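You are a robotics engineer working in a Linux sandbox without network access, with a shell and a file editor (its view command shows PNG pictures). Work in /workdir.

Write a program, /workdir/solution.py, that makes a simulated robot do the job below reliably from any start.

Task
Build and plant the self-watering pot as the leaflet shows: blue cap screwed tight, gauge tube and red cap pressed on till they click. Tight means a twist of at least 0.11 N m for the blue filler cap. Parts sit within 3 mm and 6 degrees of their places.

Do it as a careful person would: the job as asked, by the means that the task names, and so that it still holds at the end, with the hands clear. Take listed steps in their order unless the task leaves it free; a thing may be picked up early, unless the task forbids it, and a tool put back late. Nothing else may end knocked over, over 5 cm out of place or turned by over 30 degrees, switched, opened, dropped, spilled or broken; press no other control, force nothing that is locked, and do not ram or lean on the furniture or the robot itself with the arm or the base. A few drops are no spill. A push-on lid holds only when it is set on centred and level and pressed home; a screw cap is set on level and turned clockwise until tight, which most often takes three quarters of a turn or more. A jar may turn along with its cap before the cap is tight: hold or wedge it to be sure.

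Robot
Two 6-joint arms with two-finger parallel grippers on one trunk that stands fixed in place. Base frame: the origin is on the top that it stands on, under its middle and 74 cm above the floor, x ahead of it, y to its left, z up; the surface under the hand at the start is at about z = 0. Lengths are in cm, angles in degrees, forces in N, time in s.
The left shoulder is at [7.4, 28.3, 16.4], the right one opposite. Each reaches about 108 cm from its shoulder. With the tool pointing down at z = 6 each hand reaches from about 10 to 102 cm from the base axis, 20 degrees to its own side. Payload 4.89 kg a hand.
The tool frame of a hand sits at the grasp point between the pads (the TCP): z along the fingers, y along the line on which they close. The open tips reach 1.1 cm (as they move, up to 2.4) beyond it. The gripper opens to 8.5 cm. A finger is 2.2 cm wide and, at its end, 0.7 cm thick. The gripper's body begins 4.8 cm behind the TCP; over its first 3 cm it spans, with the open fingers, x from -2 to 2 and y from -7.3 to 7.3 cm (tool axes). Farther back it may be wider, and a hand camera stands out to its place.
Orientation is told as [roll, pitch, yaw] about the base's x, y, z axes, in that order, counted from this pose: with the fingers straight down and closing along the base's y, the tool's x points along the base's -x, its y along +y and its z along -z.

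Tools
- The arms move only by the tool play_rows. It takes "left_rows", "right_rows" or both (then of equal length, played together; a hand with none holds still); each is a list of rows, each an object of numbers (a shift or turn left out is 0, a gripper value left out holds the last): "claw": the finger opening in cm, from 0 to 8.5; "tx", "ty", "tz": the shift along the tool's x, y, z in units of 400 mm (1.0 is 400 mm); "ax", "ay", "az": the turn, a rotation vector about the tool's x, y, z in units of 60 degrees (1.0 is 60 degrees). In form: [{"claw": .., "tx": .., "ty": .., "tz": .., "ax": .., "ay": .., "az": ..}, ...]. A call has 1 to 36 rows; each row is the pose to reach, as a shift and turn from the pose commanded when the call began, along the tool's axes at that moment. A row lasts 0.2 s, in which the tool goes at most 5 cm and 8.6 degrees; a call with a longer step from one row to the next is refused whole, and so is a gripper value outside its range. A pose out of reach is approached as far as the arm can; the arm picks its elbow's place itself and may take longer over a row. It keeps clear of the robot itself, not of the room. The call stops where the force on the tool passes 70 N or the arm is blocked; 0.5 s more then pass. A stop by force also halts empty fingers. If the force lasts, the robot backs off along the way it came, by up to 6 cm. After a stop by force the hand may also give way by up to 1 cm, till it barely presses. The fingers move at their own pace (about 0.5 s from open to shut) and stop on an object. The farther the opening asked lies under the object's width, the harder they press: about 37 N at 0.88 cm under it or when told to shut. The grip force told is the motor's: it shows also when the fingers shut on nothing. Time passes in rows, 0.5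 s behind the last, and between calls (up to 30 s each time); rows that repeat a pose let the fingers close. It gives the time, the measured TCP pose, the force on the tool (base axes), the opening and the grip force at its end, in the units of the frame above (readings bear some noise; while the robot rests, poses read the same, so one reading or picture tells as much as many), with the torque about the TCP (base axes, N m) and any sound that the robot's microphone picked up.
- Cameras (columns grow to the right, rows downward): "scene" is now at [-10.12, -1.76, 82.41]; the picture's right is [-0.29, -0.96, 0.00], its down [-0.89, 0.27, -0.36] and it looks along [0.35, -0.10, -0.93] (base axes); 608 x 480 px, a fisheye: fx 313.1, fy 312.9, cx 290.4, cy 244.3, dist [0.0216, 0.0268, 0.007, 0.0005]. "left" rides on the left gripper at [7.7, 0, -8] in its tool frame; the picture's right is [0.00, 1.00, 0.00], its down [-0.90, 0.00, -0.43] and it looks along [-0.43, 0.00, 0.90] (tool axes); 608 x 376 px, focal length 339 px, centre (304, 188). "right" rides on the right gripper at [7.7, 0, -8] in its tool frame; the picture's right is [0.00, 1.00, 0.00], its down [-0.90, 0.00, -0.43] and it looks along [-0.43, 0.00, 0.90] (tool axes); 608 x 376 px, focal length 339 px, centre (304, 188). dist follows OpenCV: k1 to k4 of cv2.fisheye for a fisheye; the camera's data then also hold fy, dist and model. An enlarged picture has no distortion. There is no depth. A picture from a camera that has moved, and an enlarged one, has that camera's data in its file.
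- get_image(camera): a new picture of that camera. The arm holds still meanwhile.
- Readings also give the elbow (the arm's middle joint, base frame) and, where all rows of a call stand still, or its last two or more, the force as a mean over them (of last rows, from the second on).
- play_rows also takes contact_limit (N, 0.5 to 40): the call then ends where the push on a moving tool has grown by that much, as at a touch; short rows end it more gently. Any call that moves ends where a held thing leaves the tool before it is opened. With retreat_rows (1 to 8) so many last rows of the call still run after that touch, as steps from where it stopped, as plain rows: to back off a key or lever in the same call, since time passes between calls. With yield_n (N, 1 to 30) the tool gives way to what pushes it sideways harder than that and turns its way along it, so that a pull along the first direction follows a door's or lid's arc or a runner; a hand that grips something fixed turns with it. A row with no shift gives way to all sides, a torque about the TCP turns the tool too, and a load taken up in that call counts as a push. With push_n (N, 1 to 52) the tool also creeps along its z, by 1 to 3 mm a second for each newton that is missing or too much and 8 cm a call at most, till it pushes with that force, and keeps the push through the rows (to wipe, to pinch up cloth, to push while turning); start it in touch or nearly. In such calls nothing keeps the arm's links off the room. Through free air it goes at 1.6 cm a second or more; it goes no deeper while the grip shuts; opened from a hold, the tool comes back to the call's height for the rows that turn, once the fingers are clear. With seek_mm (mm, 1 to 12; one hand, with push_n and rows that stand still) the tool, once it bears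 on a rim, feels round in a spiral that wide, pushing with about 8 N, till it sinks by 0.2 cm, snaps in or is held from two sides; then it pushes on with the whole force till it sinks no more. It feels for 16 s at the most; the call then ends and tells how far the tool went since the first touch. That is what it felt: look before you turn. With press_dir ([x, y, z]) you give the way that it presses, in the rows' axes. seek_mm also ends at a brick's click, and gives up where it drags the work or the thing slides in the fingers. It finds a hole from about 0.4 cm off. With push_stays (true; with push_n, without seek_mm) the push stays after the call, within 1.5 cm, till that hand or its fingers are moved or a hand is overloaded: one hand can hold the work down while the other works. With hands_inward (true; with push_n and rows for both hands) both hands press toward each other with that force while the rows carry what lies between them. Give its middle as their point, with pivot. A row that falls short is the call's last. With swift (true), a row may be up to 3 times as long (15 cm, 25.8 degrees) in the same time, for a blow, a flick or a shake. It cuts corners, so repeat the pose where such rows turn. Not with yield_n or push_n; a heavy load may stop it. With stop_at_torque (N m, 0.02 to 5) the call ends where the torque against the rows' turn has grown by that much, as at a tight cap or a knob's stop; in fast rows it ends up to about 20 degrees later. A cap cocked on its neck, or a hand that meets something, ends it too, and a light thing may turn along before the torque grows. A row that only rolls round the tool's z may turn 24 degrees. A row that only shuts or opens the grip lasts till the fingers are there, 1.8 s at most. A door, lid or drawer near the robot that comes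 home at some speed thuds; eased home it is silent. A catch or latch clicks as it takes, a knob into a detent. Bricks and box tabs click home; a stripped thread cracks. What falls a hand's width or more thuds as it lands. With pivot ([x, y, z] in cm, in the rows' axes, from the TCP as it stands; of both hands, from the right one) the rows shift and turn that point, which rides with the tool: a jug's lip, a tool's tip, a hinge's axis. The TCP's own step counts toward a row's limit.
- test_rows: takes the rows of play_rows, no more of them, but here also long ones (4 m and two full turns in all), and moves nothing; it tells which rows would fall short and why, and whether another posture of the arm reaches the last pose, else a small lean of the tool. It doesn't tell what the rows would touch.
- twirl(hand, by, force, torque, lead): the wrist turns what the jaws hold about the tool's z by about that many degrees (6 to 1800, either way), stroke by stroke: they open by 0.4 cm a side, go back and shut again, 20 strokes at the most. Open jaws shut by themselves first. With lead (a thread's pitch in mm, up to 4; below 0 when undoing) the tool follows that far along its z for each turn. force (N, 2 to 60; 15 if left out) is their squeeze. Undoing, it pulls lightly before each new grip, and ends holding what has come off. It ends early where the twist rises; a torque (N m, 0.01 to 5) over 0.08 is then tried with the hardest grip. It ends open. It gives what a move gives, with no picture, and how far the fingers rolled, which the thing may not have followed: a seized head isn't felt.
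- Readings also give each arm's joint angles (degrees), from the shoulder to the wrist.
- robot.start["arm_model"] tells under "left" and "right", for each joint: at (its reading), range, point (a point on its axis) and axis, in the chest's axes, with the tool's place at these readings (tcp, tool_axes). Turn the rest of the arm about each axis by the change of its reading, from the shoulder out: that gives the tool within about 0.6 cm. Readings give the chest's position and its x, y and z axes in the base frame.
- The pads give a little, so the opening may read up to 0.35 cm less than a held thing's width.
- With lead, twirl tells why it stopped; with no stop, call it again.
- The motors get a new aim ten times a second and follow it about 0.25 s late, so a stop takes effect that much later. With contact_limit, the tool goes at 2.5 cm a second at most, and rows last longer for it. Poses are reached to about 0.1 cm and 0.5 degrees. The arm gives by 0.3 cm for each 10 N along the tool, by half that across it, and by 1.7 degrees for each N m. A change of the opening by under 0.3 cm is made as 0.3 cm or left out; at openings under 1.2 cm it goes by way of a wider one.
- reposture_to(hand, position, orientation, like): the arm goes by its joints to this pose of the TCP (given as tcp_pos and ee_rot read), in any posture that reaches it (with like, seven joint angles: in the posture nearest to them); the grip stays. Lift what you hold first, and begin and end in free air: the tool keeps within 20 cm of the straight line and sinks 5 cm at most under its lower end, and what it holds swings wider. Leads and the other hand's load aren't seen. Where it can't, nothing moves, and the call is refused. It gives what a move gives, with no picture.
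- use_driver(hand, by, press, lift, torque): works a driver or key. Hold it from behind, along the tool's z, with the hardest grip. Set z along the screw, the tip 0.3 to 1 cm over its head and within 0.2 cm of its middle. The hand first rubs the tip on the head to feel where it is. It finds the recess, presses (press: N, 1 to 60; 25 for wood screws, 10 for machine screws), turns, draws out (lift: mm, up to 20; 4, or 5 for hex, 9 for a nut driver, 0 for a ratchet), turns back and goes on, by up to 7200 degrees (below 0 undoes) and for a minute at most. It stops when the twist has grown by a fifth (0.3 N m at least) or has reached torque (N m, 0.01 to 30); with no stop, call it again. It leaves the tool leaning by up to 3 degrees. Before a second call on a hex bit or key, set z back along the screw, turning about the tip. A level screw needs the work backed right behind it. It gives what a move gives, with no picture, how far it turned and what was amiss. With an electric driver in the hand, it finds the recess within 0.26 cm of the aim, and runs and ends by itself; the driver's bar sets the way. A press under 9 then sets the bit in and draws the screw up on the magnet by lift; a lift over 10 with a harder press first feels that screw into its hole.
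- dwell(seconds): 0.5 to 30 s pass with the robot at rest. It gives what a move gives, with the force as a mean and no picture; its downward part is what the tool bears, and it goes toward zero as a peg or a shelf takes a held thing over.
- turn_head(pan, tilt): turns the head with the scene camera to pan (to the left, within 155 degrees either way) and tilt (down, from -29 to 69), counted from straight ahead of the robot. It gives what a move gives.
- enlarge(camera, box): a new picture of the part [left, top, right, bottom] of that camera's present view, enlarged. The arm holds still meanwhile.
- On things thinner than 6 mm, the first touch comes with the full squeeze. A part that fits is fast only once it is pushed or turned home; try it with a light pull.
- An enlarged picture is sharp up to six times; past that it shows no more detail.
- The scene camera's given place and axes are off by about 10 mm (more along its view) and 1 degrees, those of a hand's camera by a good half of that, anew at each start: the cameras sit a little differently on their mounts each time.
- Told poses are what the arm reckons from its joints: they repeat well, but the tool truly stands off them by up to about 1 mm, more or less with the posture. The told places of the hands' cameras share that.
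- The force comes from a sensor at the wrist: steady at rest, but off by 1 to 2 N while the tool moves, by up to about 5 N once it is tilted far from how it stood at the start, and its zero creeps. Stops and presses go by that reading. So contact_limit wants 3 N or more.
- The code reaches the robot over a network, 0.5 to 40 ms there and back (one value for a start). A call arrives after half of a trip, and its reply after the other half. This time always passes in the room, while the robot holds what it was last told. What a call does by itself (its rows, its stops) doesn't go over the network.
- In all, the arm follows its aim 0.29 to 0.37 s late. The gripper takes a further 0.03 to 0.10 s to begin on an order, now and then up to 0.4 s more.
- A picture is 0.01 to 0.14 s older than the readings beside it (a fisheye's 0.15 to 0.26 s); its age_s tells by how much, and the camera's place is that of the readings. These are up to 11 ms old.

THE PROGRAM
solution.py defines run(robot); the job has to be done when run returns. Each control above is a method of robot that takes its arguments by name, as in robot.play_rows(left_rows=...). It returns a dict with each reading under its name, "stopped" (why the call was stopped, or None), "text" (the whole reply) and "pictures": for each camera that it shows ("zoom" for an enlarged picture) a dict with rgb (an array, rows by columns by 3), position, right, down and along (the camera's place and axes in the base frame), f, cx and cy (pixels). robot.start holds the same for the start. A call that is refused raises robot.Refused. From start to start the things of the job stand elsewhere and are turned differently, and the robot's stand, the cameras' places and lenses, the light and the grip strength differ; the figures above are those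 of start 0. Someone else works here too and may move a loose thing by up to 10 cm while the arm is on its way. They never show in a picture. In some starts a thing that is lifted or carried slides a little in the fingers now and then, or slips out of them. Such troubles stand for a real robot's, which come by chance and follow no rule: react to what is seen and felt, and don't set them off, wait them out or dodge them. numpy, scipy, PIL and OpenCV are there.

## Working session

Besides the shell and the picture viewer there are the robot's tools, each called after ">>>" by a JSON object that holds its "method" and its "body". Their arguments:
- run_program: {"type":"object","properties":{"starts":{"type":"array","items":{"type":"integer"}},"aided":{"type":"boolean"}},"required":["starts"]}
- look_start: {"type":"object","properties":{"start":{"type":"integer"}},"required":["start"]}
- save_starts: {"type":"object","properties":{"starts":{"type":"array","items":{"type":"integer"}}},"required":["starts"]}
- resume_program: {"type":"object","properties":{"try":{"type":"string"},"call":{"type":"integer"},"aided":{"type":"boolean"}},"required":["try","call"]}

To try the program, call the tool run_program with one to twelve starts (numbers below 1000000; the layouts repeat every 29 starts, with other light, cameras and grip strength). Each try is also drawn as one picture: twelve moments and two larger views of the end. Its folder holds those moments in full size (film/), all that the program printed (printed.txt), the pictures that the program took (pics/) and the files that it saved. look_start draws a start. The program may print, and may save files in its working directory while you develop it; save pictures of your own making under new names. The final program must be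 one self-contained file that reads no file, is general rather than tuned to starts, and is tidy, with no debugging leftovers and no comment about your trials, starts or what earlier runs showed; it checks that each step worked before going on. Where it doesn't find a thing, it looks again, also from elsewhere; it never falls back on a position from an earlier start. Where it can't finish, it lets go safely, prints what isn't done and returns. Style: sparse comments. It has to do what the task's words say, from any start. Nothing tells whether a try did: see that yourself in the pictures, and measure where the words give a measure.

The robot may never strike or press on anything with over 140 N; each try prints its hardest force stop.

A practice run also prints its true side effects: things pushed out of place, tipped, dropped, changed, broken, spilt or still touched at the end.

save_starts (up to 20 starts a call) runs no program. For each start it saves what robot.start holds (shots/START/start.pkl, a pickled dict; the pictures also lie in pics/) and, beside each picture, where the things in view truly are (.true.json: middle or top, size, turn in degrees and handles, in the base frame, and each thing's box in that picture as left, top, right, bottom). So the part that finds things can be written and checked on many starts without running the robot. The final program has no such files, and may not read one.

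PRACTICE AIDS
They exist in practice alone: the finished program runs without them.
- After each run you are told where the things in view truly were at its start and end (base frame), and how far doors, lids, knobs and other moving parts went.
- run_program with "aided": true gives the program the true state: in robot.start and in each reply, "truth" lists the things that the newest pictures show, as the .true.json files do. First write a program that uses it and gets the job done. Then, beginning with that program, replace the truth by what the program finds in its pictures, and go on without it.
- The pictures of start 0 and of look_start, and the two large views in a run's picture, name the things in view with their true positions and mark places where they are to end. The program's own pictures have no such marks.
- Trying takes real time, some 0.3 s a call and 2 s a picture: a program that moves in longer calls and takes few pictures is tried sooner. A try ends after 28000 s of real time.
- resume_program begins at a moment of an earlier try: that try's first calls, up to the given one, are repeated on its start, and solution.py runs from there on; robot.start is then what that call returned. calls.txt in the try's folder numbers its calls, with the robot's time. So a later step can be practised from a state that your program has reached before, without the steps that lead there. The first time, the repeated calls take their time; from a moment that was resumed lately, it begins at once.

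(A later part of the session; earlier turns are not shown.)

View /workdir/runs/027_start17/pics/000_scene.png

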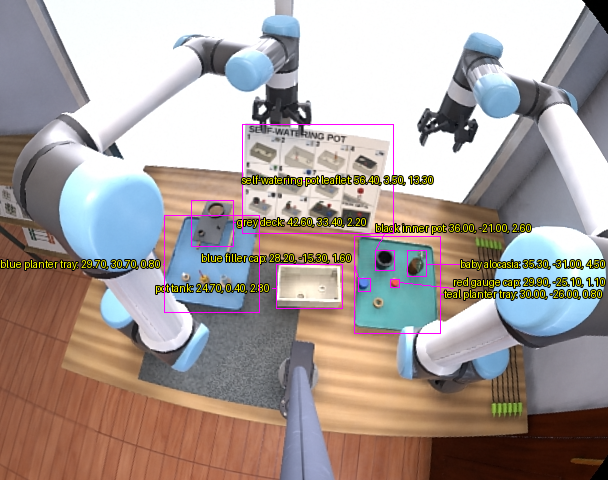

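>>> {"method": "run_program", "body": {"starts": [33,34,35,36,37,38,39,40,41,42,43,44]}}

```text
start 33: the program ran to its end; ended at 579 s after 346 calls; force stops 0; side effects: none; picture: runs/028_start33/film.png
truly, at the start (base frame, cm): pot tank middle [36.8, 3.5, 2.8], turned 56.0 degrees; grey deck middle [41.0, 34.9, 2.1], turned 38.0 degrees; green strainer middle [32.4, -20.9, 2.1], turned 14.0 degrees; black inner pot middle [40.3, -20.5, 2.6], turned -93.0 degrees; baby alocasia middle [39.1, -30.5, 4.5], turned -93.0 degrees; blue filler cap middle [31.2, -15.8, 1.6], turned 32.0 degrees; red gauge cap middle [31.9, -32.5, 1.1], turned 133.0 degrees; self-watering pot leaflet middle [60.8, 3.6, 13.3], turned -91.0 degrees; teal planter tray middle [34.1, -25.2, 0.8], turned -93.0 degrees; blue planter tray middle [35.0, 32.0, 0.8], turned -90.0 degrees
truly, at the end (base frame, cm): pot tank middle [36.8, 3.5, 2.8], turned 56.0 degrees; clay wick middle [34.6, 0.2, 2.2], turned -154.0 degrees; yellow float middle [35.6, 6.8, 4.6], turned -98.0 degrees; grey deck middle [36.8, 3.6, 5.5], turned 56.0 degrees; black inner pot middle [34.5, 0.3, 5.3], turned -67.0 degrees; baby alocasia middle [34.3, 0.4, 7.7], turned 57.0 degrees; blue filler cap middle [41.4, 6.8, 6.4], turned -15.0 degrees; clear gauge tube middle [35.6, 6.8, 7.6], turned -124.0 degrees; red gauge cap middle [35.6, 6.8, 10.0], turned 144.0 degrees
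The pot is built and planted.

start 34: the program ran to its end; ended at 620 s after 381 calls; force stops 0; side effects: none; picture: runs/028_start34/film.png
truly, at the start (base frame, cm): pot tank middle [28.7, -0.1, 2.8], turned 73.0 degrees; grey deck middle [41.7, 34.2, 2.1], turned -170.0 degrees; green strainer middle [33.3, -16.4, 2.1], turned 65.0 degrees; black inner pot middle [41.0, -21.0, 2.6], turned -90.0 degrees; baby alocasia middle [40.3, -31.0, 4.5], turned -90.0 degrees; blue filler cap middle [24.7, -33.5, 1.6], turned -31.0 degrees; red gauge cap middle [27.5, -39.8, 0.7], turned -168.0 degrees; self-watering pot leaflet middle [60.5, 3.0, 13.3], turned -90.0 degrees; blue planter tray middle [35.0, 32.0, 0.8], turned -90.0 degrees; teal planter tray middle [35.0, -26.0, 0.8], turned -90.0 degrees
truly, at the end (base frame, cm): pot tank middle [28.7, -0.1, 2.8], turned 73.0 degrees; clay wick middle [27.5, -3.9, 2.2], turned -152.0 degrees; yellow float middle [26.5, 2.6, 4.6], turned -171.0 degrees; grey deck middle [28.6, -0.1, 5.5], turned 73.0 degrees; black inner pot middle [27.4, -3.9, 5.3], turned -46.0 degrees; baby alocasia middle [27.1, -3.8, 7.7], turned 74.0 degrees; blue filler cap middle [32.1, 4.3, 6.4], turned 134.0 degrees; clear gauge tube middle [26.5, 2.7, 7.6], turned -106.0 degrees; red gauge cap middle [26.5, 2.7, 10.0], turned -94.0 degrees
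The pot is built and planted.

start 35: the program ran to its end; ended at 2287 s after 1509 calls; force stops 0; side effects: none; picture: runs/028_start35/film.png
truly, at the start (base frame, cm): pot tank middle [39.9, 2.4, 2.8], turned -63.0 degrees; grey deck middle [37.7, 36.8, 2.1], turned 69.0 degrees; green strainer middle [32.3, -31.6, 2.1], turned -144.0 degrees; black inner pot middle [40.5, -20.9, 2.6], turned -89.0 degrees; baby alocasia middle [40.0, -30.9, 4.5], turned -89.0 degrees; blue filler cap middle [24.7, -36.8, 1.6], turned 44.0 degrees; red gauge cap middle [34.0, -21.5, 1.1], turned -139.0 degrees; self-watering pot leaflet middle [61.3, 2.9, 13.3], turned -90.0 degrees; blue planter tray middle [35.0, 32.0, 0.8], turned -90.0 degrees; teal planter tray middle [34.6, -25.9, 0.8], turned -89.0 degrees
truly, at the end (base frame, cm): pot tank middle [39.8, 2.5, 2.8], turned -63.0 degrees; grey deck middle [39.8, 2.5, 5.5], turned -63.0 degrees; black inner pot middle [37.7, 6.1, 7.0], turned -86.0 degrees; baby alocasia middle [40.0, -30.9, 4.5], turned -89.0 degrees; blue filler cap middle [40.4, -3.1, 6.4], turned 174.0 degrees; clear gauge tube middle [43.2, 2.0, 7.6], turned -122.0 degrees; red gauge cap middle [43.2, 2.0, 10.0], turned -128.0 degrees
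inner pot: the inner pot is not where it was
inner pot: the inner pot is not where it was
inner pot: the inner pot was not found
inner pot: the inner pot was not found
inner pot: the inner pot is not where it was
inner pot: the inner pot is not where it was
inner pot: the inner pot was not found
inner pot: the inner pot is not where it was
inner pot: the inner pot was not found
inner pot: the inner pot was not found
inner pot: the inner pot was not found
Giving up: the inner pot would not go on.
Not done: inner pot, plant.

start 36: the program ran to its end; ended at 641 s after 376 calls; force stops 0; side effects: none; picture: runs/028_start36/film.png
truly, at the start (base frame, cm): pot tank middle [25.5, 0.8, 2.8], turned 130.0 degrees; grey deck middle [37.5, 27.0, 2.1], turned 96.0 degrees; green strainer middle [24.6, -20.5, 2.1], turned 80.0 degrees; black inner pot middle [34.4, -19.8, 2.6], turned -88.0 degrees; baby alocasia middle [34.0, -29.8, 4.5], turned -88.0 degrees; blue filler cap middle [27.0, -29.4, 1.6], turned -167.0 degrees; red gauge cap middle [27.0, -25.0, 1.1], turned -98.0 degrees; self-watering pot leaflet middle [56.0, 4.8, 13.3], turned -89.0 degrees; blue planter tray middle [30.0, 32.0, 0.8], turned -90.0 degrees; teal planter tray middle [28.5, -25.0, 0.8], turned -88.0 degrees
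truly, at the end (base frame, cm): pot tank middle [25.4, 0.7, 2.8], turned 130.0 degrees; clay wick middle [28.1, -2.4, 2.2], turned -153.0 degrees; yellow float middle [22.0, 0.5, 4.6], turned -132.0 degrees; grey deck middle [25.5, 0.7, 5.5], turned 130.0 degrees; black inner pot middle [28.1, -2.4, 5.3], turned -76.0 degrees; baby alocasia middle [27.8, -2.6, 7.7], turned 131.0 degrees; blue filler cap middle [23.7, 6.0, 6.4], turned -123.0 degrees; clear gauge tube middle [22.0, 0.4, 7.6], turned -154.0 degrees; red gauge cap middle [22.0, 0.4, 10.0], turned -61.0 degrees
plant: the right hand did not get there (stopped in row 7 (right hand): the held thing left the tool; the commanded pose is now the measured one)
The pot is built and planted.

start 37: the program ran to its end; ended at 649 s after 403 calls; force stops 0; side effects: none; picture: runs/028_start37/film.png
truly, at the start (base frame, cm): pot tank middle [37.0, 8.0, 2.8], turned 95.0 degrees; yellow float middle [28.0, 32.0, 4.2], turned -90.0 degrees; grey deck middle [49.5, 34.1, 2.3], turned 12.0 degrees; green strainer middle [32.9, -30.9, 2.1], turned -96.0 degrees; black inner pot middle [41.0, -21.0, 2.6], turned -90.0 degrees; baby alocasia middle [40.3, -31.0, 4.5], turned -90.0 degrees; blue filler cap middle [27.6, -45.8, 1.2], turned 114.0 degrees; clear gauge tube middle [28.0, 25.5, 2.9], turned -90.0 degrees; red gauge cap middle [24.3, -36.5, 1.1], turned -70.0 degrees; self-watering pot leaflet middle [60.5, 3.0, 13.3], turned -90.0 degrees; teal planter tray middle [35.0, -26.0, 0.8], turned -90.0 degrees; blue planter tray middle [35.0, 32.0, 0.8], turned -90.0 degrees
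truly, at the end (base frame, cm): pot tank middle [37.0, 8.0, 2.8], turned 95.0 degrees; clay wick middle [37.4, 4.1, 2.2], turned -130.0 degrees; yellow float middle [34.0, 9.8, 4.6], turned -164.0 degrees; grey deck middle [37.0, 8.1, 5.5], turned 94.0 degrees; black inner pot middle [37.3, 4.1, 5.3], turned -115.0 degrees; baby alocasia middle [37.0, 4.1, 7.7], turned 94.0 degrees; blue filler cap middle [38.6, 13.4, 6.4], turned 151.0 degrees; clear gauge tube middle [34.0, 9.9, 7.6], turned -99.0 degrees; red gauge cap middle [34.0, 9.9, 10.0], turned 40.0 degrees
The pot is built and planted.

start 38: the program ran to its end; ended at 608 s after 374 calls; force stops 0; side effects: none; picture: runs/028_start38/film.png
truly, at the start (base frame, cm): pot tank middle [32.0, 4.2, 2.8], turned -130.0 degrees; yellow float middle [28.0, 32.0, 4.2], turned -90.0 degrees; grey deck middle [41.1, 36.7, 2.1], turned 158.0 degrees; green strainer middle [30.3, -17.9, 2.1], turned -143.0 degrees; black inner pot middle [41.0, -21.0, 2.6], turned -90.0 degrees; baby alocasia middle [40.3, -31.0, 4.5], turned -90.0 degrees; blue filler cap middle [24.0, -45.2, 1.2], turned -54.0 degrees; clear gauge tube middle [28.0, 25.5, 2.9], turned -90.0 degrees; red gauge cap middle [33.0, -46.0, 0.7], turned 133.0 degrees; self-watering pot leaflet middle [60.5, 3.0, 13.3], turned -90.0 degrees; blue planter tray middle [35.0, 32.0, 0.8], turned -90.0 degrees; teal planter tray middle [35.0, -26.0, 0.8], turned -90.0 degrees
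truly, at the end (base frame, cm): pot tank middle [32.0, 4.3, 2.8], turned -131.0 degrees; clay wick middle [34.6, 7.3, 2.2], turned -161.0 degrees; yellow float middle [32.9, 0.9, 4.6], turned -150.0 degrees; grey deck middle [32.0, 4.2, 5.5], turned -131.0 degrees; black inner pot middle [34.7, 7.3, 5.3], turned -70.0 degrees; baby alocasia middle [35.0, 7.1, 7.7], turned -132.0 degrees; blue filler cap middle [27.1, 1.6, 6.4], turned 11.0 degrees; clear gauge tube middle [32.8, 0.9, 7.6], turned -129.0 degrees; red gauge cap middle [32.8, 0.9, 10.0], turned -178.0 degrees
The pot is built and planted.

start 39: the program ran to its end; ended at 623 s after 348 calls; force stops 0; side effects: none; picture: runs/028_start39/film.png
truly, at the start (base frame, cm): pot tank middle [35.5, -5.3, 2.8], turned -38.0 degrees; yellow float middle [28.0, 27.0, 4.2], turned -90.0 degrees; grey deck middle [39.2, 31.1, 2.0], turned 167.0 degrees; black inner pot middle [41.0, -26.0, 2.6], turned -90.0 degrees; baby alocasia middle [40.3, -36.0, 4.5], turned -90.0 degrees; blue filler cap middle [34.5, -26.4, 1.6], turned 104.0 degrees; clear gauge tube middle [28.0, 20.5, 2.9], turned -90.0 degrees; self-watering pot leaflet middle [60.7, -6.2, 13.3], turned -89.0 degrees; teal planter tray middle [35.0, -31.0, 0.8], turned -90.0 degrees; blue planter tray middle [35.0, 27.0, 0.8], turned -90.0 degrees
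truly, at the end (base frame, cm): pot tank middle [35.5, -5.3, 2.8], turned -38.0 degrees; clay wick middle [32.3, -2.9, 2.2], turned -173.0 degrees; yellow float middle [38.8, -4.3, 4.6], turned -142.0 degrees; grey deck middle [35.6, -5.3, 5.5], turned -38.0 degrees; black inner pot middle [32.4, -2.9, 5.3], turned -68.0 degrees; baby alocasia middle [32.6, -2.6, 7.7], turned -37.0 degrees; blue filler cap middle [38.5, -10.1, 6.4], turned 144.0 degrees; clear gauge tube middle [38.9, -4.3, 7.6], turned -142.0 degrees; red gauge cap middle [38.9, -4.3, 10.0], turned 155.0 degrees
The pot is built and planted.

start 40: the program ran to its end; ended at 598 s after 351 calls; force stops 0; side effects: none; picture: runs/028_start40/film.png
truly, at the start (base frame, cm): pot tank middle [36.2, 2.4, 2.8], turned -141.0 degrees; grey deck middle [39.4, 31.2, 2.0], turned -46.0 degrees; green strainer middle [27.8, -17.5, 1.7], turned -105.0 degrees; black inner pot middle [41.0, -26.0, 2.6], turned -90.0 degrees; baby alocasia middle [40.3, -36.0, 4.5], turned -90.0 degrees; blue filler cap middle [33.2, -40.0, 1.6], turned -151.0 degrees; red gauge cap middle [25.3, -38.4, 1.1], turned 25.0 degrees; teal planter tray middle [35.0, -31.0, 0.8], turned -90.0 degrees; self-watering pot leaflet middle [61.2, 2.4, 13.3], turned -88.0 degrees; blue planter tray middle [35.0, 27.0, 0.8], turned -90.0 degrees; tube plug middle [54.3, -62.0, 0.7], turned 90.0 degrees; tube plug middle [54.3, -63.9, 0.7], turned 90.0 degrees
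truly, at the end (base frame, cm): pot tank middle [36.2, 2.4, 2.8], turned -141.0 degrees; clay wick middle [39.3, 4.8, 2.2], turned -156.0 degrees; yellow float middle [36.4, -1.1, 4.6], turned -126.0 degrees; grey deck middle [36.3, 2.3, 5.5], turned -141.0 degrees; black inner pot middle [39.3, 4.8, 5.3], turned -51.0 degrees; baby alocasia middle [39.5, 4.5, 7.7], turned -142.0 degrees; blue filler cap middle [31.0, 0.7, 6.4], turned -37.0 degrees; clear gauge tube middle [36.5, -1.1, 7.6], turned -126.0 degrees; red gauge cap middle [36.5, -1.1, 10.0], turned 79.0 degrees
The pot is built and planted.

start 41: the program ran to its end; ended at 630 s after 370 calls; force stops 0; side effects: none; picture: runs/028_start41/film.png
truly, at the start (base frame, cm): pot tank middle [31.8, 0.0, 2.8], turned 57.0 degrees; yellow float middle [28.0, 32.0, 4.2], turned -90.0 degrees; grey deck middle [44.4, 36.9, 2.2], turned -175.0 degrees; green strainer middle [23.1, -34.8, 2.1], turned -166.0 degrees; black inner pot middle [41.0, -21.0, 2.6], turned -90.0 degrees; baby alocasia middle [40.3, -31.0, 4.5], turned -90.0 degrees; clear gauge tube middle [28.0, 25.5, 2.9], turned -90.0 degrees; red gauge cap middle [34.3, -19.9, 1.1], turned 83.0 degrees; self-watering pot leaflet middle [60.9, 3.2, 13.3], turned -91.0 degrees; blue planter tray middle [35.0, 32.0, 0.8], turned -90.0 degrees; tube plug middle [54.3, -57.0, 0.7], turned 90.0 degrees; tube plug middle [54.3, -58.9, 0.7], turned 90.0 degrees; tube plug middle [54.3, -60.8, 0.7], turned 90.0 degrees; teal planter tray middle [35.0, -26.0, 0.8], turned -90.0 degrees; tube plug middle [54.3, -62.7, 0.7], turned 90.0 degrees
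truly, at the end (base frame, cm): pot tank middle [31.8, 0.0, 2.8], turned 57.0 degrees; clay wick middle [29.7, -3.3, 2.2], turned -168.0 degrees; yellow float middle [30.6, 3.2, 4.6], turned -175.0 degrees; grey deck middle [31.9, 0.1, 5.5], turned 57.0 degrees; black inner pot middle [29.8, -3.3, 5.3], turned -48.0 degrees; baby alocasia middle [29.5, -3.1, 7.7], turned 56.0 degrees; blue filler cap middle [36.4, 3.3, 6.4], turned 5.0 degrees; clear gauge tube middle [30.6, 3.3, 7.6], turned -108.0 degrees; red gauge cap middle [30.6, 3.3, 10.0], turned 114.0 degrees
inner pot: the inner pot is not where it was
The pot is built and planted.

start 42: the program ran to its end; ended at 819 s after 468 calls; force stops 0; side effects: none; picture: runs/028_start42/film.png
truly, at the start (base frame, cm): pot tank middle [38.1, 6.7, 2.8], turned 61.0 degrees; yellow float middle [28.0, 32.0, 4.2], turned -90.0 degrees; grey deck middle [50.0, 35.3, 2.2], turned -1.0 degrees; green strainer middle [24.6, -9.8, 1.7], turned -41.0 degrees; black inner pot middle [41.0, -21.0, 2.6], turned -90.0 degrees; baby alocasia middle [40.3, -31.0, 4.5], turned -90.0 degrees; blue filler cap middle [34.2, -23.9, 1.6], turned 161.0 degrees; clear gauge tube middle [28.0, 25.5, 2.9], turned -90.0 degrees; red gauge cap middle [26.2, -16.4, 1.1], turned 33.0 degrees; self-watering pot leaflet middle [60.7, 1.6, 13.3], turned -90.0 degrees; blue planter tray middle [35.0, 32.0, 0.8], turned -90.0 degrees; blue towel middle [26.9, 57.0, 2.0], its own corners [[25.0, 57.3, 0.1], [18.4, 52.8, 1.2], [35.0, 51.6, 1.5], [41.3, 53.4, 0.1]], 21% lying open; teal planter tray middle [35.0, -26.0, 0.8], turned -90.0 degrees
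truly, at the end (base frame, cm): pot tank middle [38.1, 6.7, 2.8], turned 61.0 degrees; clay wick middle [36.2, 3.2, 2.2], turned -74.0 degrees; yellow float middle [36.6, 9.9, 4.6], turned 178.0 degrees; grey deck middle [38.1, 6.8, 5.5], turned 61.0 degrees; black inner pot middle [36.2, 3.3, 5.3], turned -54.0 degrees; baby alocasia middle [35.9, 3.5, 7.7], turned 61.0 degrees; blue filler cap middle [42.4, 10.3, 6.4], turned -151.0 degrees; clear gauge tube middle [36.6, 9.9, 7.6], turned -88.0 degrees; red gauge cap middle [36.6, 9.9, 10.0], turned -9.0 degrees
inner pot: the inner pot is not where it was
plant: the right hand did not get there (stopped in row 4 (right hand): the held thing left the tool; the commanded pose is now the measured one)
The pot is built and planted.

start 43: the program ran to its end; ended at 664 s after 382 calls; force stops 0; side effects: none; picture: runs/028_start43/film.png
truly, at the start (base frame, cm): pot tank middle [34.7, 4.3, 2.8], turned -18.0 degrees; grey deck middle [44.4, 35.8, 2.2], turned -156.0 degrees; green strainer middle [32.8, -18.4, 2.1], turned -38.0 degrees; black inner pot middle [41.0, -21.0, 2.6], turned -90.0 degrees; baby alocasia middle [40.3, -31.0, 4.5], turned -90.0 degrees; blue filler cap middle [23.5, -36.7, 1.6], turned -104.0 degrees; clear gauge tube middle [28.0, 25.5, 2.9], turned -90.0 degrees; red gauge cap middle [30.5, -9.2, 0.7], turned -73.0 degrees; self-watering pot leaflet middle [61.1, 0.8, 13.3], turned -91.0 degrees; teal planter tray middle [35.0, -26.0, 0.8], turned -90.0 degrees; blue planter tray middle [35.0, 32.0, 0.8], turned -90.0 degrees
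truly, at the end (base frame, cm): pot tank middle [34.7, 4.3, 2.8], turned -18.0 degrees; clay wick middle [30.9, 5.6, 2.2], turned -78.0 degrees; yellow float middle [37.4, 6.3, 4.6], turned 167.0 degrees; grey deck middle [34.8, 4.4, 5.5], turned -18.0 degrees; black inner pot middle [31.0, 5.6, 5.3], turned -63.0 degrees; baby alocasia middle [31.0, 5.9, 7.7], turned -19.0 degrees; blue filler cap middle [39.1, 0.8, 6.4], turned 45.0 degrees; clear gauge tube middle [37.5, 6.4, 7.6], turned -124.0 degrees; red gauge cap middle [37.5, 6.4, 10.0], turned -76.0 degrees
float: the left hand did not get there (stopped in row 6 (left hand): the held thing left the tool; the commanded pose is now the measured one)
The pot is built and planted.

start 44: the program ran to its end; ended at 649 s after 369 calls; force stops 0; side effects: none; picture: runs/028_start44/film.png
truly, at the start (base frame, cm): pot tank middle [38.6, -1.4, 2.8], turned 120.0 degrees; grey deck middle [38.0, 23.0, 2.2], turned 107.0 degrees; green strainer middle [30.2, -16.1, 2.1], turned -80.0 degrees; black inner pot middle [41.0, -21.0, 2.6], turned -90.0 degrees; baby alocasia middle [40.3, -31.0, 4.5], turned -90.0 degrees; blue filler cap middle [25.8, -8.6, 1.2], turned 130.0 degrees; clear gauge tube middle [28.0, 25.5, 2.9], turned -90.0 degrees; red gauge cap middle [31.0, -30.9, 1.1], turned -108.0 degrees; self-watering pot leaflet middle [60.8, 0.6, 13.3], turned -90.0 degrees; teal planter tray middle [35.0, -26.0, 0.8], turned -90.0 degrees; blue planter tray middle [35.0, 32.0, 0.8], turned -90.0 degrees
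truly, at the end (base frame, cm): pot tank middle [38.6, -1.4, 2.8], turned 120.0 degrees; clay wick middle [40.7, -4.9, 2.2], turned -74.0 degrees; yellow float middle [35.2, -1.1, 4.6], turned -174.0 degrees; grey deck middle [38.7, -1.3, 5.5], turned 120.0 degrees; black inner pot middle [40.7, -4.8, 5.3], turned -89.0 degrees; baby alocasia middle [40.4, -5.1, 7.7], turned 120.0 degrees; blue filler cap middle [37.8, 4.2, 6.4], turned 88.0 degrees; clear gauge tube middle [35.2, -1.0, 7.6], turned -104.0 degrees; red gauge cap middle [35.2, -1.0, 10.0], turned -77.0 degrees
The pot is built and planted.
```

```bash
cd /workdir && awk '/== inner pot/{f=1} f' runs/028_start35/log.txt | cut -c1-260 | head -70
```

```text
 507.2 == inner pot
 507.2 grasp inner pot right Seat 0>0 lean 0 yaw 15 twist 3 room 1.00 G [0.   0.   5.29] 0.4s
 512.3 #143 refit1 POT q0.84 p0.22 n342 at [ 40.56 -20.87   0.4 ] d [0.01 0.01 0.  ] r [0. 0. 0.] t0
 520.5   r play_rows {'contact_limit': 5} tcp [ 40.63 -20.88   5.7 ] F [-1.  -0.2  1.5] M [ 0.01 -0.12  0.01] w 8.05 
 520.5 #144 refit1 POT q0.80 p0.21 n332 at [ 40.56 -20.88   0.4 ] d [ 0.01 -0.01  0.  ] r [0. 0. 0.] t0
 523.2   grip 4.40 -> 5.51 37.9 F [-0.6 -0.5  1.8]
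 525.6 #145 check_hold POT q0.84 p0.22 n319 at [ 40.55 -20.91   2.14] d [ 0.02 -0.01 -0.01] r [ 0.  -0.1  0. ] t0
 532.2 #146 track_assembly ? q0.87 p1.00 n845 at [39.84  2.44  0.  ] d [ 0.02 -0.04  0.  ] r [0.  0.  0.1] t0
 532.2 #147 check_hold POT q0.22 p0.54 n304 at [38.02  5.94  9.24] d [-0.04  0.    0.02] r [ 0.  -0.9 -0. ] t0
 532.2 #148 check_hold POT q0.22 p0.55 n304 at [37.92  5.91  9.11] d [ 0.06  0.   -0.06] r [ 0.   0.9 -0. ] t1
 532.2 #149 check_hold POT q0.21 p0.54 n305 at [38.06  5.94  9.16] d [-0.08 -0.   -0.51] r [ 0.  -0.9  0. ] t1
 532.2 #150 check_hold POT q0.11 p0.58 n327 at [37.75  5.89  7.97] d [0.23 0.02 0.18] r [-0.   3.3 -0. ] t4
 532.2 #151 track_mouth M7 q0.77 p1.00 n215 at [39.81  2.39  5.1 ] d [-0.02  0.02  0.  ] r [0. 0. 0.] t0
 534.3 #152 check_hold POT q0.18 p0.58 n291 at [38.04  5.98  6.66] d [-0.01  0.    0.02] r [-0.  0. -0.] t0
 534.3 #153 check_hold POT q0.23 p0.56 n302 at [37.17  5.8   6.59] d [ 0.88 -0.   -0.13] r [ 0.1 12.   0.1] t12
 534.3 #154 check_hold POT q0.22 p0.57 n304 at [37.2   5.78  6.51] d [ 0.85 -0.03 -0.45] r [-0.1 12.2 -0. ] t12
 534.3 #155 check_hold POT q0.11 p0.63 n328 at [37.72  5.94  5.48] d [0.32 0.02 0.09] r [-0.   4.4  0. ] t4
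 534.3 #156 track_mouth M7 q0.71 p1.00 n187 at [39.82  2.4   5.1 ] d [0.01 0.01 0.  ] r [0. 0. 0.] t0
 536.3 #157 check_hold POT q0.17 p0.53 n286 at [37.96  5.96  6.78] d [ 0.04 -0.01 -0.05] r [ 0.   0.1 -0. ] t0
 536.3 #158 check_hold POT q0.23 p0.57 n299 at [37.14  5.8   6.38] d [ 0.91 -0.   -0.04] r [-0.1 11.7  0. ] t11
 536.3 #159 check_hold POT q0.17 p0.53 n307 at [37.64  5.89  6.54] d [ 0.28 -0.02 -0.47] r [ 0.   5.2 -0. ] t5
 536.3 #160 check_hold POT q0.15 p0.61 n321 at [37.75  5.92  5.63] d [ 0.26 -0.01 -0.05] r [ 0.1  3.5 -0. ] t3
 536.3 #161 track_mouth M7 q0.71 p1.00 n202 at [39.82  2.42  5.1 ] d [-0.    0.01  0.  ] r [0. 0. 0.] t0
 538.2 #162 check_hold POT q0.13 p0.51 n296 at [38.    6.    6.64] d [0.05 0.   0.  ] r [0.  0.5 0. ] t1
 538.2 #163 check_hold POT q0.12 p0.52 n290 at [37.2   5.86  6.35] d [ 0.82  0.03 -0.25] r [-0.  10.5 -0. ] t11
 538.2 #164 check_hold POT q0.18 p0.60 n315 at [37.72  5.94  5.75] d [0.43 0.01 0.14] r [-0.1  3.7  0. ] t4
 538.2 #165 check_hold POT q0.18 p0.60 n314 at [37.73  5.94  5.72] d [ 0.23 -0.   -0.28] r [-0.  4.  0.] t4
 538.2 #166 track_mouth M7 q0.81 p1.00 n210 at [39.84  2.41  5.1 ] d [ 0.03 -0.    0.  ] r [0. 0. 0.] t0
 547.7   r play_rows {'contact_limit': 4} tcp [37.35  5.92  9.66] F [-1.4  0.2  0.8] M [-0.11 -0.08 -0.11] w 5.48 
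 547.7 rest inner pot -0.37
 549.1   grip 6.40 -> 6.48 0.1 F [-1.3  0.9  0.3]
 551.5 #167 track_assembly ? q0.69 p1.00 n796 at [39.83  2.47  0.  ] d [-0.03 -0.02  0.  ] r [0. 0. 0.] t0
 551.5 #168 inspect POT q0.23 p0.50 n236 at [38.01  5.98  2.96] d [ 0.01  0.02 -0.19] r [-0.4 -0.1 -0. ] t0
 551.5 #169 inspect POT q0.22 p0.43 n286 at [37.99  5.99  4.35] d [-0.02  0.03  0.4 ] r [-0.6 -0.1  0. ] t1
 556.2 #170 track_assembly ? q0.63 p1.00 n1237 at [39.8   2.48  0.  ] d [-0.03  0.01  0.  ] r [0.  0.  0.1] t0
 556.2 #171 inspect POT q0.31 p0.63 n226 at [37.8   6.03  3.04] d [-0.17  0.06 -0.11] r [-0.6 -1.9  0. ] t2
 556.2 #172 inspect POT q0.29 p0.62 n226 at [37.81  6.    4.  ] d [-0.16  0.02  0.05] r [-0.3 -1.8 -0. ] t2
 558.0 #173 sightings1 POT q0.24 p0.56 n311 at [36.34  6.1   5.1 ] d [-0.09 -0.01  0.  ] r [0. 0. 0.] t0
 558.0 #174 sightings1 POT q0.14 p0.34 n307 at [39.16 -2.68  5.1 ] d [-0.27 -0.54  0.  ] r [0. 0. 0.] t0
 558.0 #175 sightings1 POT q0.67 p0.69 n218 at [51.69 18.98  2.06] d [ 0.19  0.17 -0.1 ] r [2.3 1.3 1.1] t76
 558.0 #176 sightings1 POT q0.57 p0.66 n243 at [49.98 17.84  2.46] d [ 0.04 -0.02 -0.1 ] r [2.3 1.3 1.1] t76
 558.0 #177 sightings1 POT q0.26 p0.72 n166 at [49.66 -9.15  2.05] d [ 0.05 -0.18 -0.11] r [-2.5  1.4 -3.5] t76
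 558.0 #178 sightings1 POT q0.22 p0.77 n173 at [50.96 -9.97  2.08] d [-0.04 -0.12 -0.08] r [-1.8  1.  -3.1] t77
 558.0 #179 sightings1 POT q0.63 p0.56 n234 at [37.    4.74  7.42] d [-0.1  -0.04  0.16] r [-3.7 -2.2 -2.8] t83
 558.0 #180 sightings1 POT q0.28 p0.59 n171 at [37.05  7.07  7.3 ] d [-0.15 -0.2   0.04] r [-0.4  1.   1. ] t80
 558.0 #181 sightings1 POT q0.34 p0.45 n254 at [37.39  6.51  7.37] d [0.35 0.04 0.11] r [ 1.9 -2.3 -8.4] t82
 558.0 #182 sightings1 POT q0.59 p0.56 n234 at [38.8   5.67  7.42] d [0.4  0.04 0.16] r [-4.1 -1.5  7.1] t83
 558.0 #183 sightings1 POT q0.13 p0.67 n163 at [30.2   4.83  4.3 ] d [-0.05  0.1   0.  ] r [0. 0. 0.] t180
 558.0 #184 sightings1 POT q0.16 p0.57 n203 at [37.65  7.19  9.4 ] d [ 0.1  -0.04  0.  ] r [0. 0. 0.] t180
 558.0 #185 sightings1 POT q0.20 p0.53 n186 at [36.02  6.35  9.4 ] d [ 0.47 -0.13  0.  ] r [0. 0. 0.] t180
 578.0 #186 sightings2 POT q0.30 p0.07 n320 at [51.58 18.95  1.94] d [-0.1  -0.03 -0.12] r [ 0. -0.  0.] t76
 581.6 #187 sightings2 POT q0.39 p0.50 n252 at [37.03  4.73  7.61] d [ 0.03 -0.01  0.2 ] r [-0.  0. -0.] t83
 584.6 #188 sightings2 POT q0.36 p0.52 n297 at [38.98  5.8   7.11] d [ 0.18  0.13 -0.31] r [-0. -0. -0.] t83
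 587.2 #189 sightings2 POT q0.31 p0.03 n318 at [50.16 18.05  2.1 ] d [ 0.18  0.21 -0.36] r [ 0.  0. -0.] t76
 590.2 #190 sightings1 POT q0.12 p0.80 n350 at [46.24 31.33  0.4 ] d [-0.21  0.12 -0.  ] r [0. 0. 0.] t0
 590.2 #191 sightings1 POT q0.07 p0.73 n352 at [42.98 29.36  0.4 ] d [ 0.27  0.14 -0.  ] r [0. 0. 0.] t0
 590.2 #192 sightings1 POT q0.19 p0.81 n156 at [47.23 -5.48 -0.  ] d [ 0.22 -0.08 -0.  ] r [0. 0. 0.] t0
 590.2 #193 sightings1 POT q0.27 p0.50 n340 at [36.79  6.28  5.1 ] d [0.41 0.15 0.  ] r [0. 0. 0.] t0
 590.2 #194 sightings1 POT q0.17 p0.51 n336 at [36.82  7.46  5.1 ] d [ 0.07 -0.42  0.  ] r [0. 0. 0.] t0
 590.2 #195 sightings1 POT q0.57 p0.70 n243 at [44.48 28.25  2.48] d [-0.04 -0.01 -0.08] r [1.9 1.1 0.3] t77
 590.2 #196 sightings1 POT q0.54 p0.70 n252 at [45.89 29.08  2.48] d [ 0.01  0.07 -0.08] r [1.9 1.1 0.3] t77
 590.2 #197 sightings1 POT q0.57 p0.65 n242 at [43.03 27.4   2.48] d [ 0.    0.02 -0.08] r [1.9 1.1 0.3] t77
 590.2 #198 sightings1 POT q0.46 p0.61 n228 at [30.99 12.71  2.2 ] d [0.03 0.03 0.04] r [ 1.   0.6 -2.7] t80
 590.2 #199 sightings1 POT q0.29 p0.57 n174 at [36.58  7.72  7.22] d [-0.31 -0.31 -0.04] r [ 0.4 -1.1  1.6] t78
 590.2 #200 sightings1 POT q0.43 p0.45 n249 at [36.71  7.77  7.44] d [0.38 0.08 0.19] r [ 2.5 -4.3 -1.7] t84
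 590.2 #201 sightings1 POT q0.10 p0.71 n264 at [43.76 29.99  4.7 ] d [ 0.05 -0.1   0.  ] r [0. 0. 0.] t180
 590.2 #202 sightings1 POT q0.09 p0.81 n263 at [47.41 32.08  4.7 ] d [-0.17 -0.25  0.  ] r [0. 0. 0.] t180
 590.2 #203 sightings1 POT q0.20 p0.79 n113 at [47.11 -6.31  4.3 ] d [-0.16 -0.15  0.  ] r [0. 0. 0.] t180
 590.2 #204 sightings1 POT q0.18 p0.53 n238 at [35.61  6.61  9.4 ] d [-0.26  0.1   0.  ] r [0. 0. 0.] t180
 607.3 #205 sightings2 POT q0.27 p0.01 n310 at [44.54 28.12  3.11] d [ 0.06 -0.13  0.63] r [ 0.  0. -0.] t77
```

```bash
cd /workdir && for s in 36 42 43 41; do echo "--- $s"; grep -n -B6 -A12 "PRINT.*\(did not get\|not where\)" runs/028_start$s/log.txt | cut -c1-230; done
```

```text
--- 36
229- 551.5 grasp plant right Seat 0>0 lean 0 yaw -28 twist -26 room 0.40 G [-0.25 -0.43  6.25] 1.5s
230- 559.3 #151 refit1 PLANT q0.68 p0.50 n302 at [ 33.77 -29.87   0.4 ] d [0.06 0.03 0.  ] r [ 0.   0.  -0.6] t0
231- 568.3   r play_rows {'contact_limit': 5} tcp [ 33.37 -29.65   6.67] F [ 0.3 -0.7  1.5] M [0.1  0.04 0.02] w 4.92 
232- 568.3 #152 refit1 PLANT q0.60 p0.44 n238 at [ 33.77 -29.87   0.4 ] d [-0. -0.  0.] r [0.  0.  0.3] t0
233- 571.1   grip 2.90 -> 4.04 26.5 F [ 0.3 -0.4  1.7]
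234- 572.7   r play_rows {} tcp [ 33.3  -29.66   8.51] F [-0.2 -1.   0.4] M [ 0.12 -0.03 -0.02] w 2.92 stopped in row 7 (right hand): the held thing left the tool; the commanded pose is now the measured one
235: 572.7 PRINT plant: the right hand did not get there (stopped in row 7 (right hand): the held thing left the tool; the commanded pose is now the measured one)
236- 574.2   grip 4.92 -> 4.92 0.0 F [-0.1 -0.9  0.3]
237- 580.6 #153 sightings1 PLANT q0.59 p0.53 n247 at [ 33.07 -30.32   0.4 ] d [ 0.19 -0.05  0.  ] r [ 0.   0.  -4.7] t0
238- 580.6 #154 sightings1 PLANT q0.20 p0.58 n275 at [ 35.08 -23.95   2.12] d [-0.41  0.05 -0.13] r [-1.6  1.3  5.3] t84
239- 580.6 #155 sightings1 PLANT q0.21 p0.53 n271 at [ 31.53 -37.07   2.39] d [ 0.44 -0.02  0.14] r [-1.1  3.4  2.2] t88
240- 580.6 #156 sightings1 PLANT q0.23 p0.49 n269 at [ 37.26 -24.97   2.45] d [ 0.17 -0.21  0.19] r [-2.2 -7.8 -0.7] t88
241- 580.6 #157 sightings1 PLANT q0.19 p0.55 n274 at [ 29.45 -36.12   2.36] d [-0.24  0.37  0.11] r [ 5.2  9.2 -5.3] t87
242- 580.6 #158 sightings1 PLANT q0.09 p0.27 n270 at [ 44.97 -37.38   1.87] d [ 0.36 -0.23  0.02] r [-0.2 -4.2 -2.6] t86
243- 589.9 #159 sightings2 PLANT q0.63 p0.52 n302 at [ 33.05 -30.31   0.42] d [-0.02  0.01  0.02] r [ 0.1  0.2 -0.2] t0
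244- 589.9 grasp plant right Seat 0>0 lean 0 yaw 150 twist 154 room 0.71 G [0.   0.   6.25] 0.5s
245- 596.3 #160 refit1 PLANT q0.57 p0.48 n301 at [ 33.07 -30.29   0.42] d [0.02 0.02 0.  ] r [0.  0.  0.2] t0
246- 605.4   r play_rows {'contact_limit': 5} tcp [ 33.11 -30.27   6.67] F [-0.1 -1.4  1.5] M [ 0.21 -0.03 -0.01] w 6.52 
247- 605.4 #161 refit1 PLANT q0.61 p0.52 n288 at [ 33.06 -30.32   0.42] d [-0.01 -0.03  0.  ] r [ 0.   0.  -0.1] t0
--- 42
211- 514.9 #145 inspect RED_CAP q0.83 p0.63 n201 at [36.73  9.92  9.41] d [ 0.06 -0.   -0.69] r [0.2 0.1 0. ] t0
212- 514.9 == inner pot
213- 514.9 grasp inner pot right Seat 0>0 lean 0 yaw 15 twist 3 room 1.00 G [0.   0.   5.29] 0.3s
214- 520.6 #146 refit1 POT q0.82 p0.18 n342 at [ 41.13 -20.93   0.4 ] d [0.14 0.05 0.  ] r [0. 0. 0.] t0
215- 528.9   r play_rows {'contact_limit': 5} tcp [ 41.08 -20.92   5.79] F [ 0.3  0.3 -0.5] M [-0.03  0.02  0.  ] w 8.04 
216- 528.9 #147 refit1 POT q0.05 p0.00 n338 at [ 41.1 -20.9   0.4] d [-0.03  0.04  0.  ] r [0. 0. 0.] t0
217: 528.9 PRINT inner pot: the inner pot is not where it was
218- 536.6 #148 sightings1 POT q0.88 p0.36 n335 at [ 45.83 -27.3    0.4 ] d [-0.05 -0.03 -0.  ] r [0. 0. 0.] t0
219- 536.6 #149 sightings1 POT q0.39 p0.58 n237 at [36.92  0.16  5.1 ] d [0.03 0.08 0.  ] r [0. 0. 0.] t0
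220- 536.6 #150 sightings1 POT q0.31 p0.60 n203 at [36.6   1.63  5.1 ] d [-0.04  0.05  0.  ] r [0. 0. 0.] t0
221- 536.6 #151 sightings1 POT q0.34 p0.39 n243 at [ 45.82 -27.32   4.7 ] d [-0.3   0.57  0.  ] r [0. 0. 0.] t180
222- 550.1 #152 sightings2 POT q0.82 p0.35 n350 at [ 45.81 -27.31   0.38] d [-0.01 -0.01 -0.02] r [-0.  0. -0.] t0
223- 550.1 grasp inner pot right Seat 0>0 lean 0 yaw 15 twist 13 room 1.00 G [0.   0.   5.29] 0.3s
224- 554.5 #153 refit1 POT q0.83 p0.19 n342 at [ 45.86 -27.32   0.38] d [ 0.05 -0.01  0.  ] r [0. 0. 0.] t0
225- 562.8   r play_rows {'contact_limit': 5} tcp [ 45.78 -27.32   5.7 ] F [0.2 0.3 0.1] M [-0.05  0.04  0.01] w 8.04 
226- 562.8 #154 refit1 POT q0.80 p0.17 n339 at [ 45.89 -27.28   0.38] d [0.02 0.03 0.  ] r [0. 0. 0.] t0
227- 565.7   grip 4.40 -> 5.52 22.3 F [-0.3  0.2  0.3]
228- 568.0 #155 check_hold POT q0.82 p0.17 n326 at [ 45.86 -27.24   2.15] d [ 0.02  0.01 -0.  ] r [ 0.1 -0.   0. ] t0
229- 575.1 #156 track_assembly ? q0.75 p1.00 n693 at [38.19  6.8   0.  ] d [-0.08 -0.06  0.  ] r [ 0.   0.  -0.2] t0
--
242- 595.2 #164 refit1 PLANT q0.68 p0.40 n301 at [ 40.18 -31.01   0.4 ] d [ 0.16 -0.02  0.  ] r [0.  0.  0.1] t0
243- 604.4   r play_rows {'contact_limit': 5} tcp [ 40.19 -30.97   6.63] F [0.3 0.2 0.2] M [-0.03  0.02  0.01] w 6.44 
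244- 604.4 #165 refit1 PLANT q0.64 p0.44 n251 at [ 40.18 -31.02   0.4 ] d [ 0.   -0.01 -0.  ] r [ 0.   0.  -0.7] t0
245- 607.2   grip 2.90 -> 4.04 22.3 F [0.  0.6 0.4]
246- 609.7 #166 check_hold PLANT q0.62 p0.42 n239 at [ 40.18 -30.95   2.15] d [ 0.02  0.04 -0.02] r [ 0.1 -0.   0.2] t0
247- 611.0   r play_rows {} tcp [ 40.15 -30.95  15.14] F [ 0.2 -0.2 -0.6] M [0.03 0.04 0.  ] w 2.92 stopped in row 4 (right hand): the held thing left the tool; the commanded pose is now the measured one
248: 611.0 PRINT plant: the right hand did not get there (stopped in row 4 (right hand): the held thing left the tool; the commanded pose is now the measured one)
249- 612.5   grip 4.92 -> 4.92 0.0 F [ 0.1  0.1 -0.6]
250- 618.9 #167 sightings1 PLANT q0.14 p0.38 n272 at [ 49.81 -43.58   0.  ] d [-0.04 -0.05 -0.  ] r [0.  0.  1.1] t0
251- 618.9 #168 sightings1 PLANT q0.15 p0.36 n303 at [ 49.69 -18.25   0.  ] d [-0.04  0.13  0.  ] r [ 0.   0.  -5.7] t0
252- 618.9 #169 sightings1 PLANT q0.30 p0.13 n277 at [ 29.86 -49.49   1.95] d [-0.12 -0.25  0.09] r [ 2.9 15.3 -1.3] t86
253- 618.9 #170 sightings1 PLANT q0.33 p0.18 n256 at [ 29.88 -50.98   2.09] d [-0.1   0.08  0.23] r [3.4 1.2 1.1] t89
254- 618.9 #171 sightings1 PLANT q0.15 p0.31 n275 at [ 45.66 -10.12   1.85] d [-0.04 -0.11 -0.01] r [ 2.9 -2.9  2.9] t86
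255- 618.9 #172 sightings1 PLANT q0.71 p0.26 n267 at [ 41.59 -31.38   2.5 ] d [ 0.02 -0.1   0.24] r [8.6 7.9 1. ] t89
256- 618.9 #173 sightings1 PLANT q0.32 p0.18 n280 at [ 29.27 -49.7    1.6 ] d [-0.21 -0.26 -0.25] r [-3.2  4.8 -0.3] t83
257- 618.9 #174 sightings1 PLANT q0.32 p0.17 n279 at [ 39.84 -49.67   1.52] d [ 0.06 -0.23 -0.33] r [-4.4  4.3 -0.5] t82
258- 618.9 #175 sightings1 PLANT q0.29 p0.15 n245 at [ 29.24 -51.27   1.85] d [-0.04 -0.02 -0.  ] r [0.2 3.6 0.9] t86
259- 629.0 #176 sightings2 PLANT q0.64 p0.21 n275 at [ 41.64 -31.36   2.26] d [ 0.05  0.02 -0.23] r [ 0.2 -0.2 -0.1] t88
260- 632.1 #177 sightings1 PLANT q0.14 p0.35 n308 at [ 44.79 -36.65   0.4 ] d [-0.14 -0.04 -0.  ] r [0.  0.  2.8] t0
--- 43
62- 122.5 #51 refit1 FLOAT q0.83 p0.65 n256 at [27.99 32.    0.4 ] d [0.05 0.   0.  ] r [0. 0. 0.] t0
63- 131.6   l play_rows {'contact_limit': 5} tcp [28.29 32.07  8.11] F [ 0.  -0.2  0. ] M [ 0.02 -0.02  0.03] w 2.76 
64- 131.6 #52 refit1 FLOAT q0.83 p0.64 n254 at [27.99 32.    0.4 ] d [ 0. -0.  0.] r [0. 0. 0.] t0
65- 134.8   grip 0.00 -> 0.36 37.7 F [-0.6  0.  -0.2]
66- 137.3 #53 check_hold FLOAT q0.78 p0.65 n177 at [27.94 32.02  2.23] d [0.05 0.   0.  ] r [ 0.1  0.8 -0. ] t1
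67- 140.6   l play_rows {} tcp [33.46 17.49 14.86] F [ 0.2  0.2 -0.3] M [-0.07  0.03  0.03] w 0.0 stopped in row 6 (left hand): the held thing left the tool; the commanded pose is now the measured one
68: 140.6 PRINT float: the left hand did not get there (stopped in row 6 (left hand): the held thing left the tool; the commanded pose is now the measured one)
69- 142.1   grip 2.00 -> 1.99 0.1 F [-0.2  0.2 -0.6]
70- 148.2 #54 sightings1 FLOAT q0.26 p0.15 n231 at [28.16 31.4   0.4 ] d [ 0.23 -0.59  0.  ] r [0. 0. 0.] t0
71- 148.2 #55 sightings1 FLOAT q0.17 p0.48 n271 at [31.29 30.84  0.4 ] d [ 0.06  0.11 -0.  ] r [0. 0. 0.] t0
72- 148.2 #56 sightings1 FLOAT q0.79 p0.56 n270 at [30.54 29.75  1.13] d [-0.15  0.05 -0.15] r [ 2.2 -0.8 -2. ] t90
73- 148.2 #57 sightings1 FLOAT q0.25 p0.14 n273 at [23.07 44.92  0.64] d [-0.02 -0.89 -0.24] r [-0.7 -3.6  7.7] t88
74- 148.2 #58 sightings1 FLOAT q0.25 p0.16 n245 at [36.81 45.03  0.64] d [-0.03 -0.78 -0.24] r [-0.5 -3.7  8.1] t88
75- 148.2 #59 sightings1 FLOAT q0.23 p0.26 n276 at [18.58 44.74  0.84] d [ 0.09 -0.29 -0.04] r [ 0.  -0.6  0.7] t91
76- 148.2 #60 sightings1 FLOAT q0.25 p0.15 n255 at [25.33 44.73  0.84] d [ 0.03 -0.3  -0.04] r [-0.  -0.6  0.6] t91
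77- 153.4 #61 sightings2 FLOAT q0.78 p0.52 n269 at [30.55 29.71  1.22] d [ 0.01 -0.03  0.09] r [-0.6  0.3  0.2] t90
78- 153.4 grasp float left Clearing 90>0 lean 34 yaw 68 twist 32 room 0.45 G [-2.02  0.    6.76] 1.9s
79- 159.0 #62 refit1 FLOAT q0.78 p0.53 n259 at [30.57 29.76  1.26] d [0.02 0.05 0.05] r [-0.7  0.3  0.1] t91
80- 167.5   l play_rows {'contact_limit': 5} tcp [33.1  36.06  3.23] F [-0.8  0.  -0.7] M [-0.07 -0.07  0.11] w 1.96 
--- 41
202- 517.2 #137 track_assembly ? q0.75 p1.00 n974 at [31.88  0.1   0.  ] d [0.02 0.01 0.  ] r [ 0.   0.  -0.1] t0
203- 517.2 #138 inspect RED_CAP q0.83 p0.64 n202 at [30.68  3.31  9.38] d [0.02 0.02 0.08] r [ 0.4 -0.1 -0. ] t0
204- 517.2 #139 inspect RED_CAP q0.83 p0.62 n202 at [30.66  3.3   9.41] d [ 0.    0.01 -0.69] r [ 0.4 -0.   0. ] t0
205- 517.2 == inner pot
206- 517.2 grasp inner pot right Seat 0>0 lean 0 yaw 15 twist 3 room 1.00 G [0.   0.   5.29] 0.4s
207- 522.8 #140 refit1 POT q0.08 p0.02 n344 at [ 41.03 -20.62   0.4 ] d [0.02 0.41 0.  ] r [0. 0. 0.] t0
208: 522.8 PRINT inner pot: the inner pot is not where it was
209- 529.2 #141 sightings1 POT q0.80 p0.36 n332 at [ 44.77 -17.28   0.4 ] d [ 0.02 -0.01 -0.  ] r [0. 0. 0.] t0
210- 529.2 #142 sightings1 POT q0.21 p0.41 n327 at [ 45.85 -16.55   0.4 ] d [-0.27  0.11 -0.  ] r [0. 0. 0.] t0
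211- 529.2 #143 sightings1 POT q0.36 p0.75 n343 at [31.13 -5.41  5.1 ] d [-0.13 -0.02  0.  ] r [0. 0. 0.] t0
212- 529.2 #144 sightings1 POT q0.29 p0.71 n325 at [31.3  -6.29  5.1 ] d [-0.21  0.6   0.  ] r [0. 0. 0.] t0
213- 529.2 #145 sightings1 POT q0.22 p0.70 n285 at [31.74 -3.91  7.34] d [-0.25  0.12  0.09] r [ 1.8 -1.5  5.9] t81
214- 529.2 #146 sightings1 POT q0.34 p0.61 n224 at [ 44.86 -17.15   4.7 ] d [-0.14  0.    0.  ] r [0. 0. 0.] t180
215- 529.2 #147 sightings1 POT q0.25 p0.64 n236 at [31.26 -5.78  9.4 ] d [ 0.13 -0.39  0.  ] r [0. 0. 0.] t180
216- 542.8 #148 sightings2 POT q0.70 p0.38 n347 at [ 44.75 -17.27   0.38] d [-0.02  0.01 -0.02] r [0.1 0.  0. ] t0
217- 542.8 grasp inner pot right Seat 0>0 lean 0 yaw 15 twist -1 room 1.00 G [0.   0.   5.29] 0.4s
218- 545.9 #149 refit1 POT q0.74 p0.29 n345 at [ 44.8  -17.25   0.38] d [0.05 0.02 0.  ] r [0. 0. 0.] t0
219- 554.2   r play_rows {'contact_limit': 5} tcp [ 44.87 -17.26   5.75] F [ 0.2 -1.2  0.3] M [0.18 0.03 0.01] w 8.0 
220- 554.2 #150 refit1 POT q0.75 p0.28 n340 at [ 44.8  -17.25   0.38] d [-0.  0.  0.] r [0. 0. 0.] t0
```

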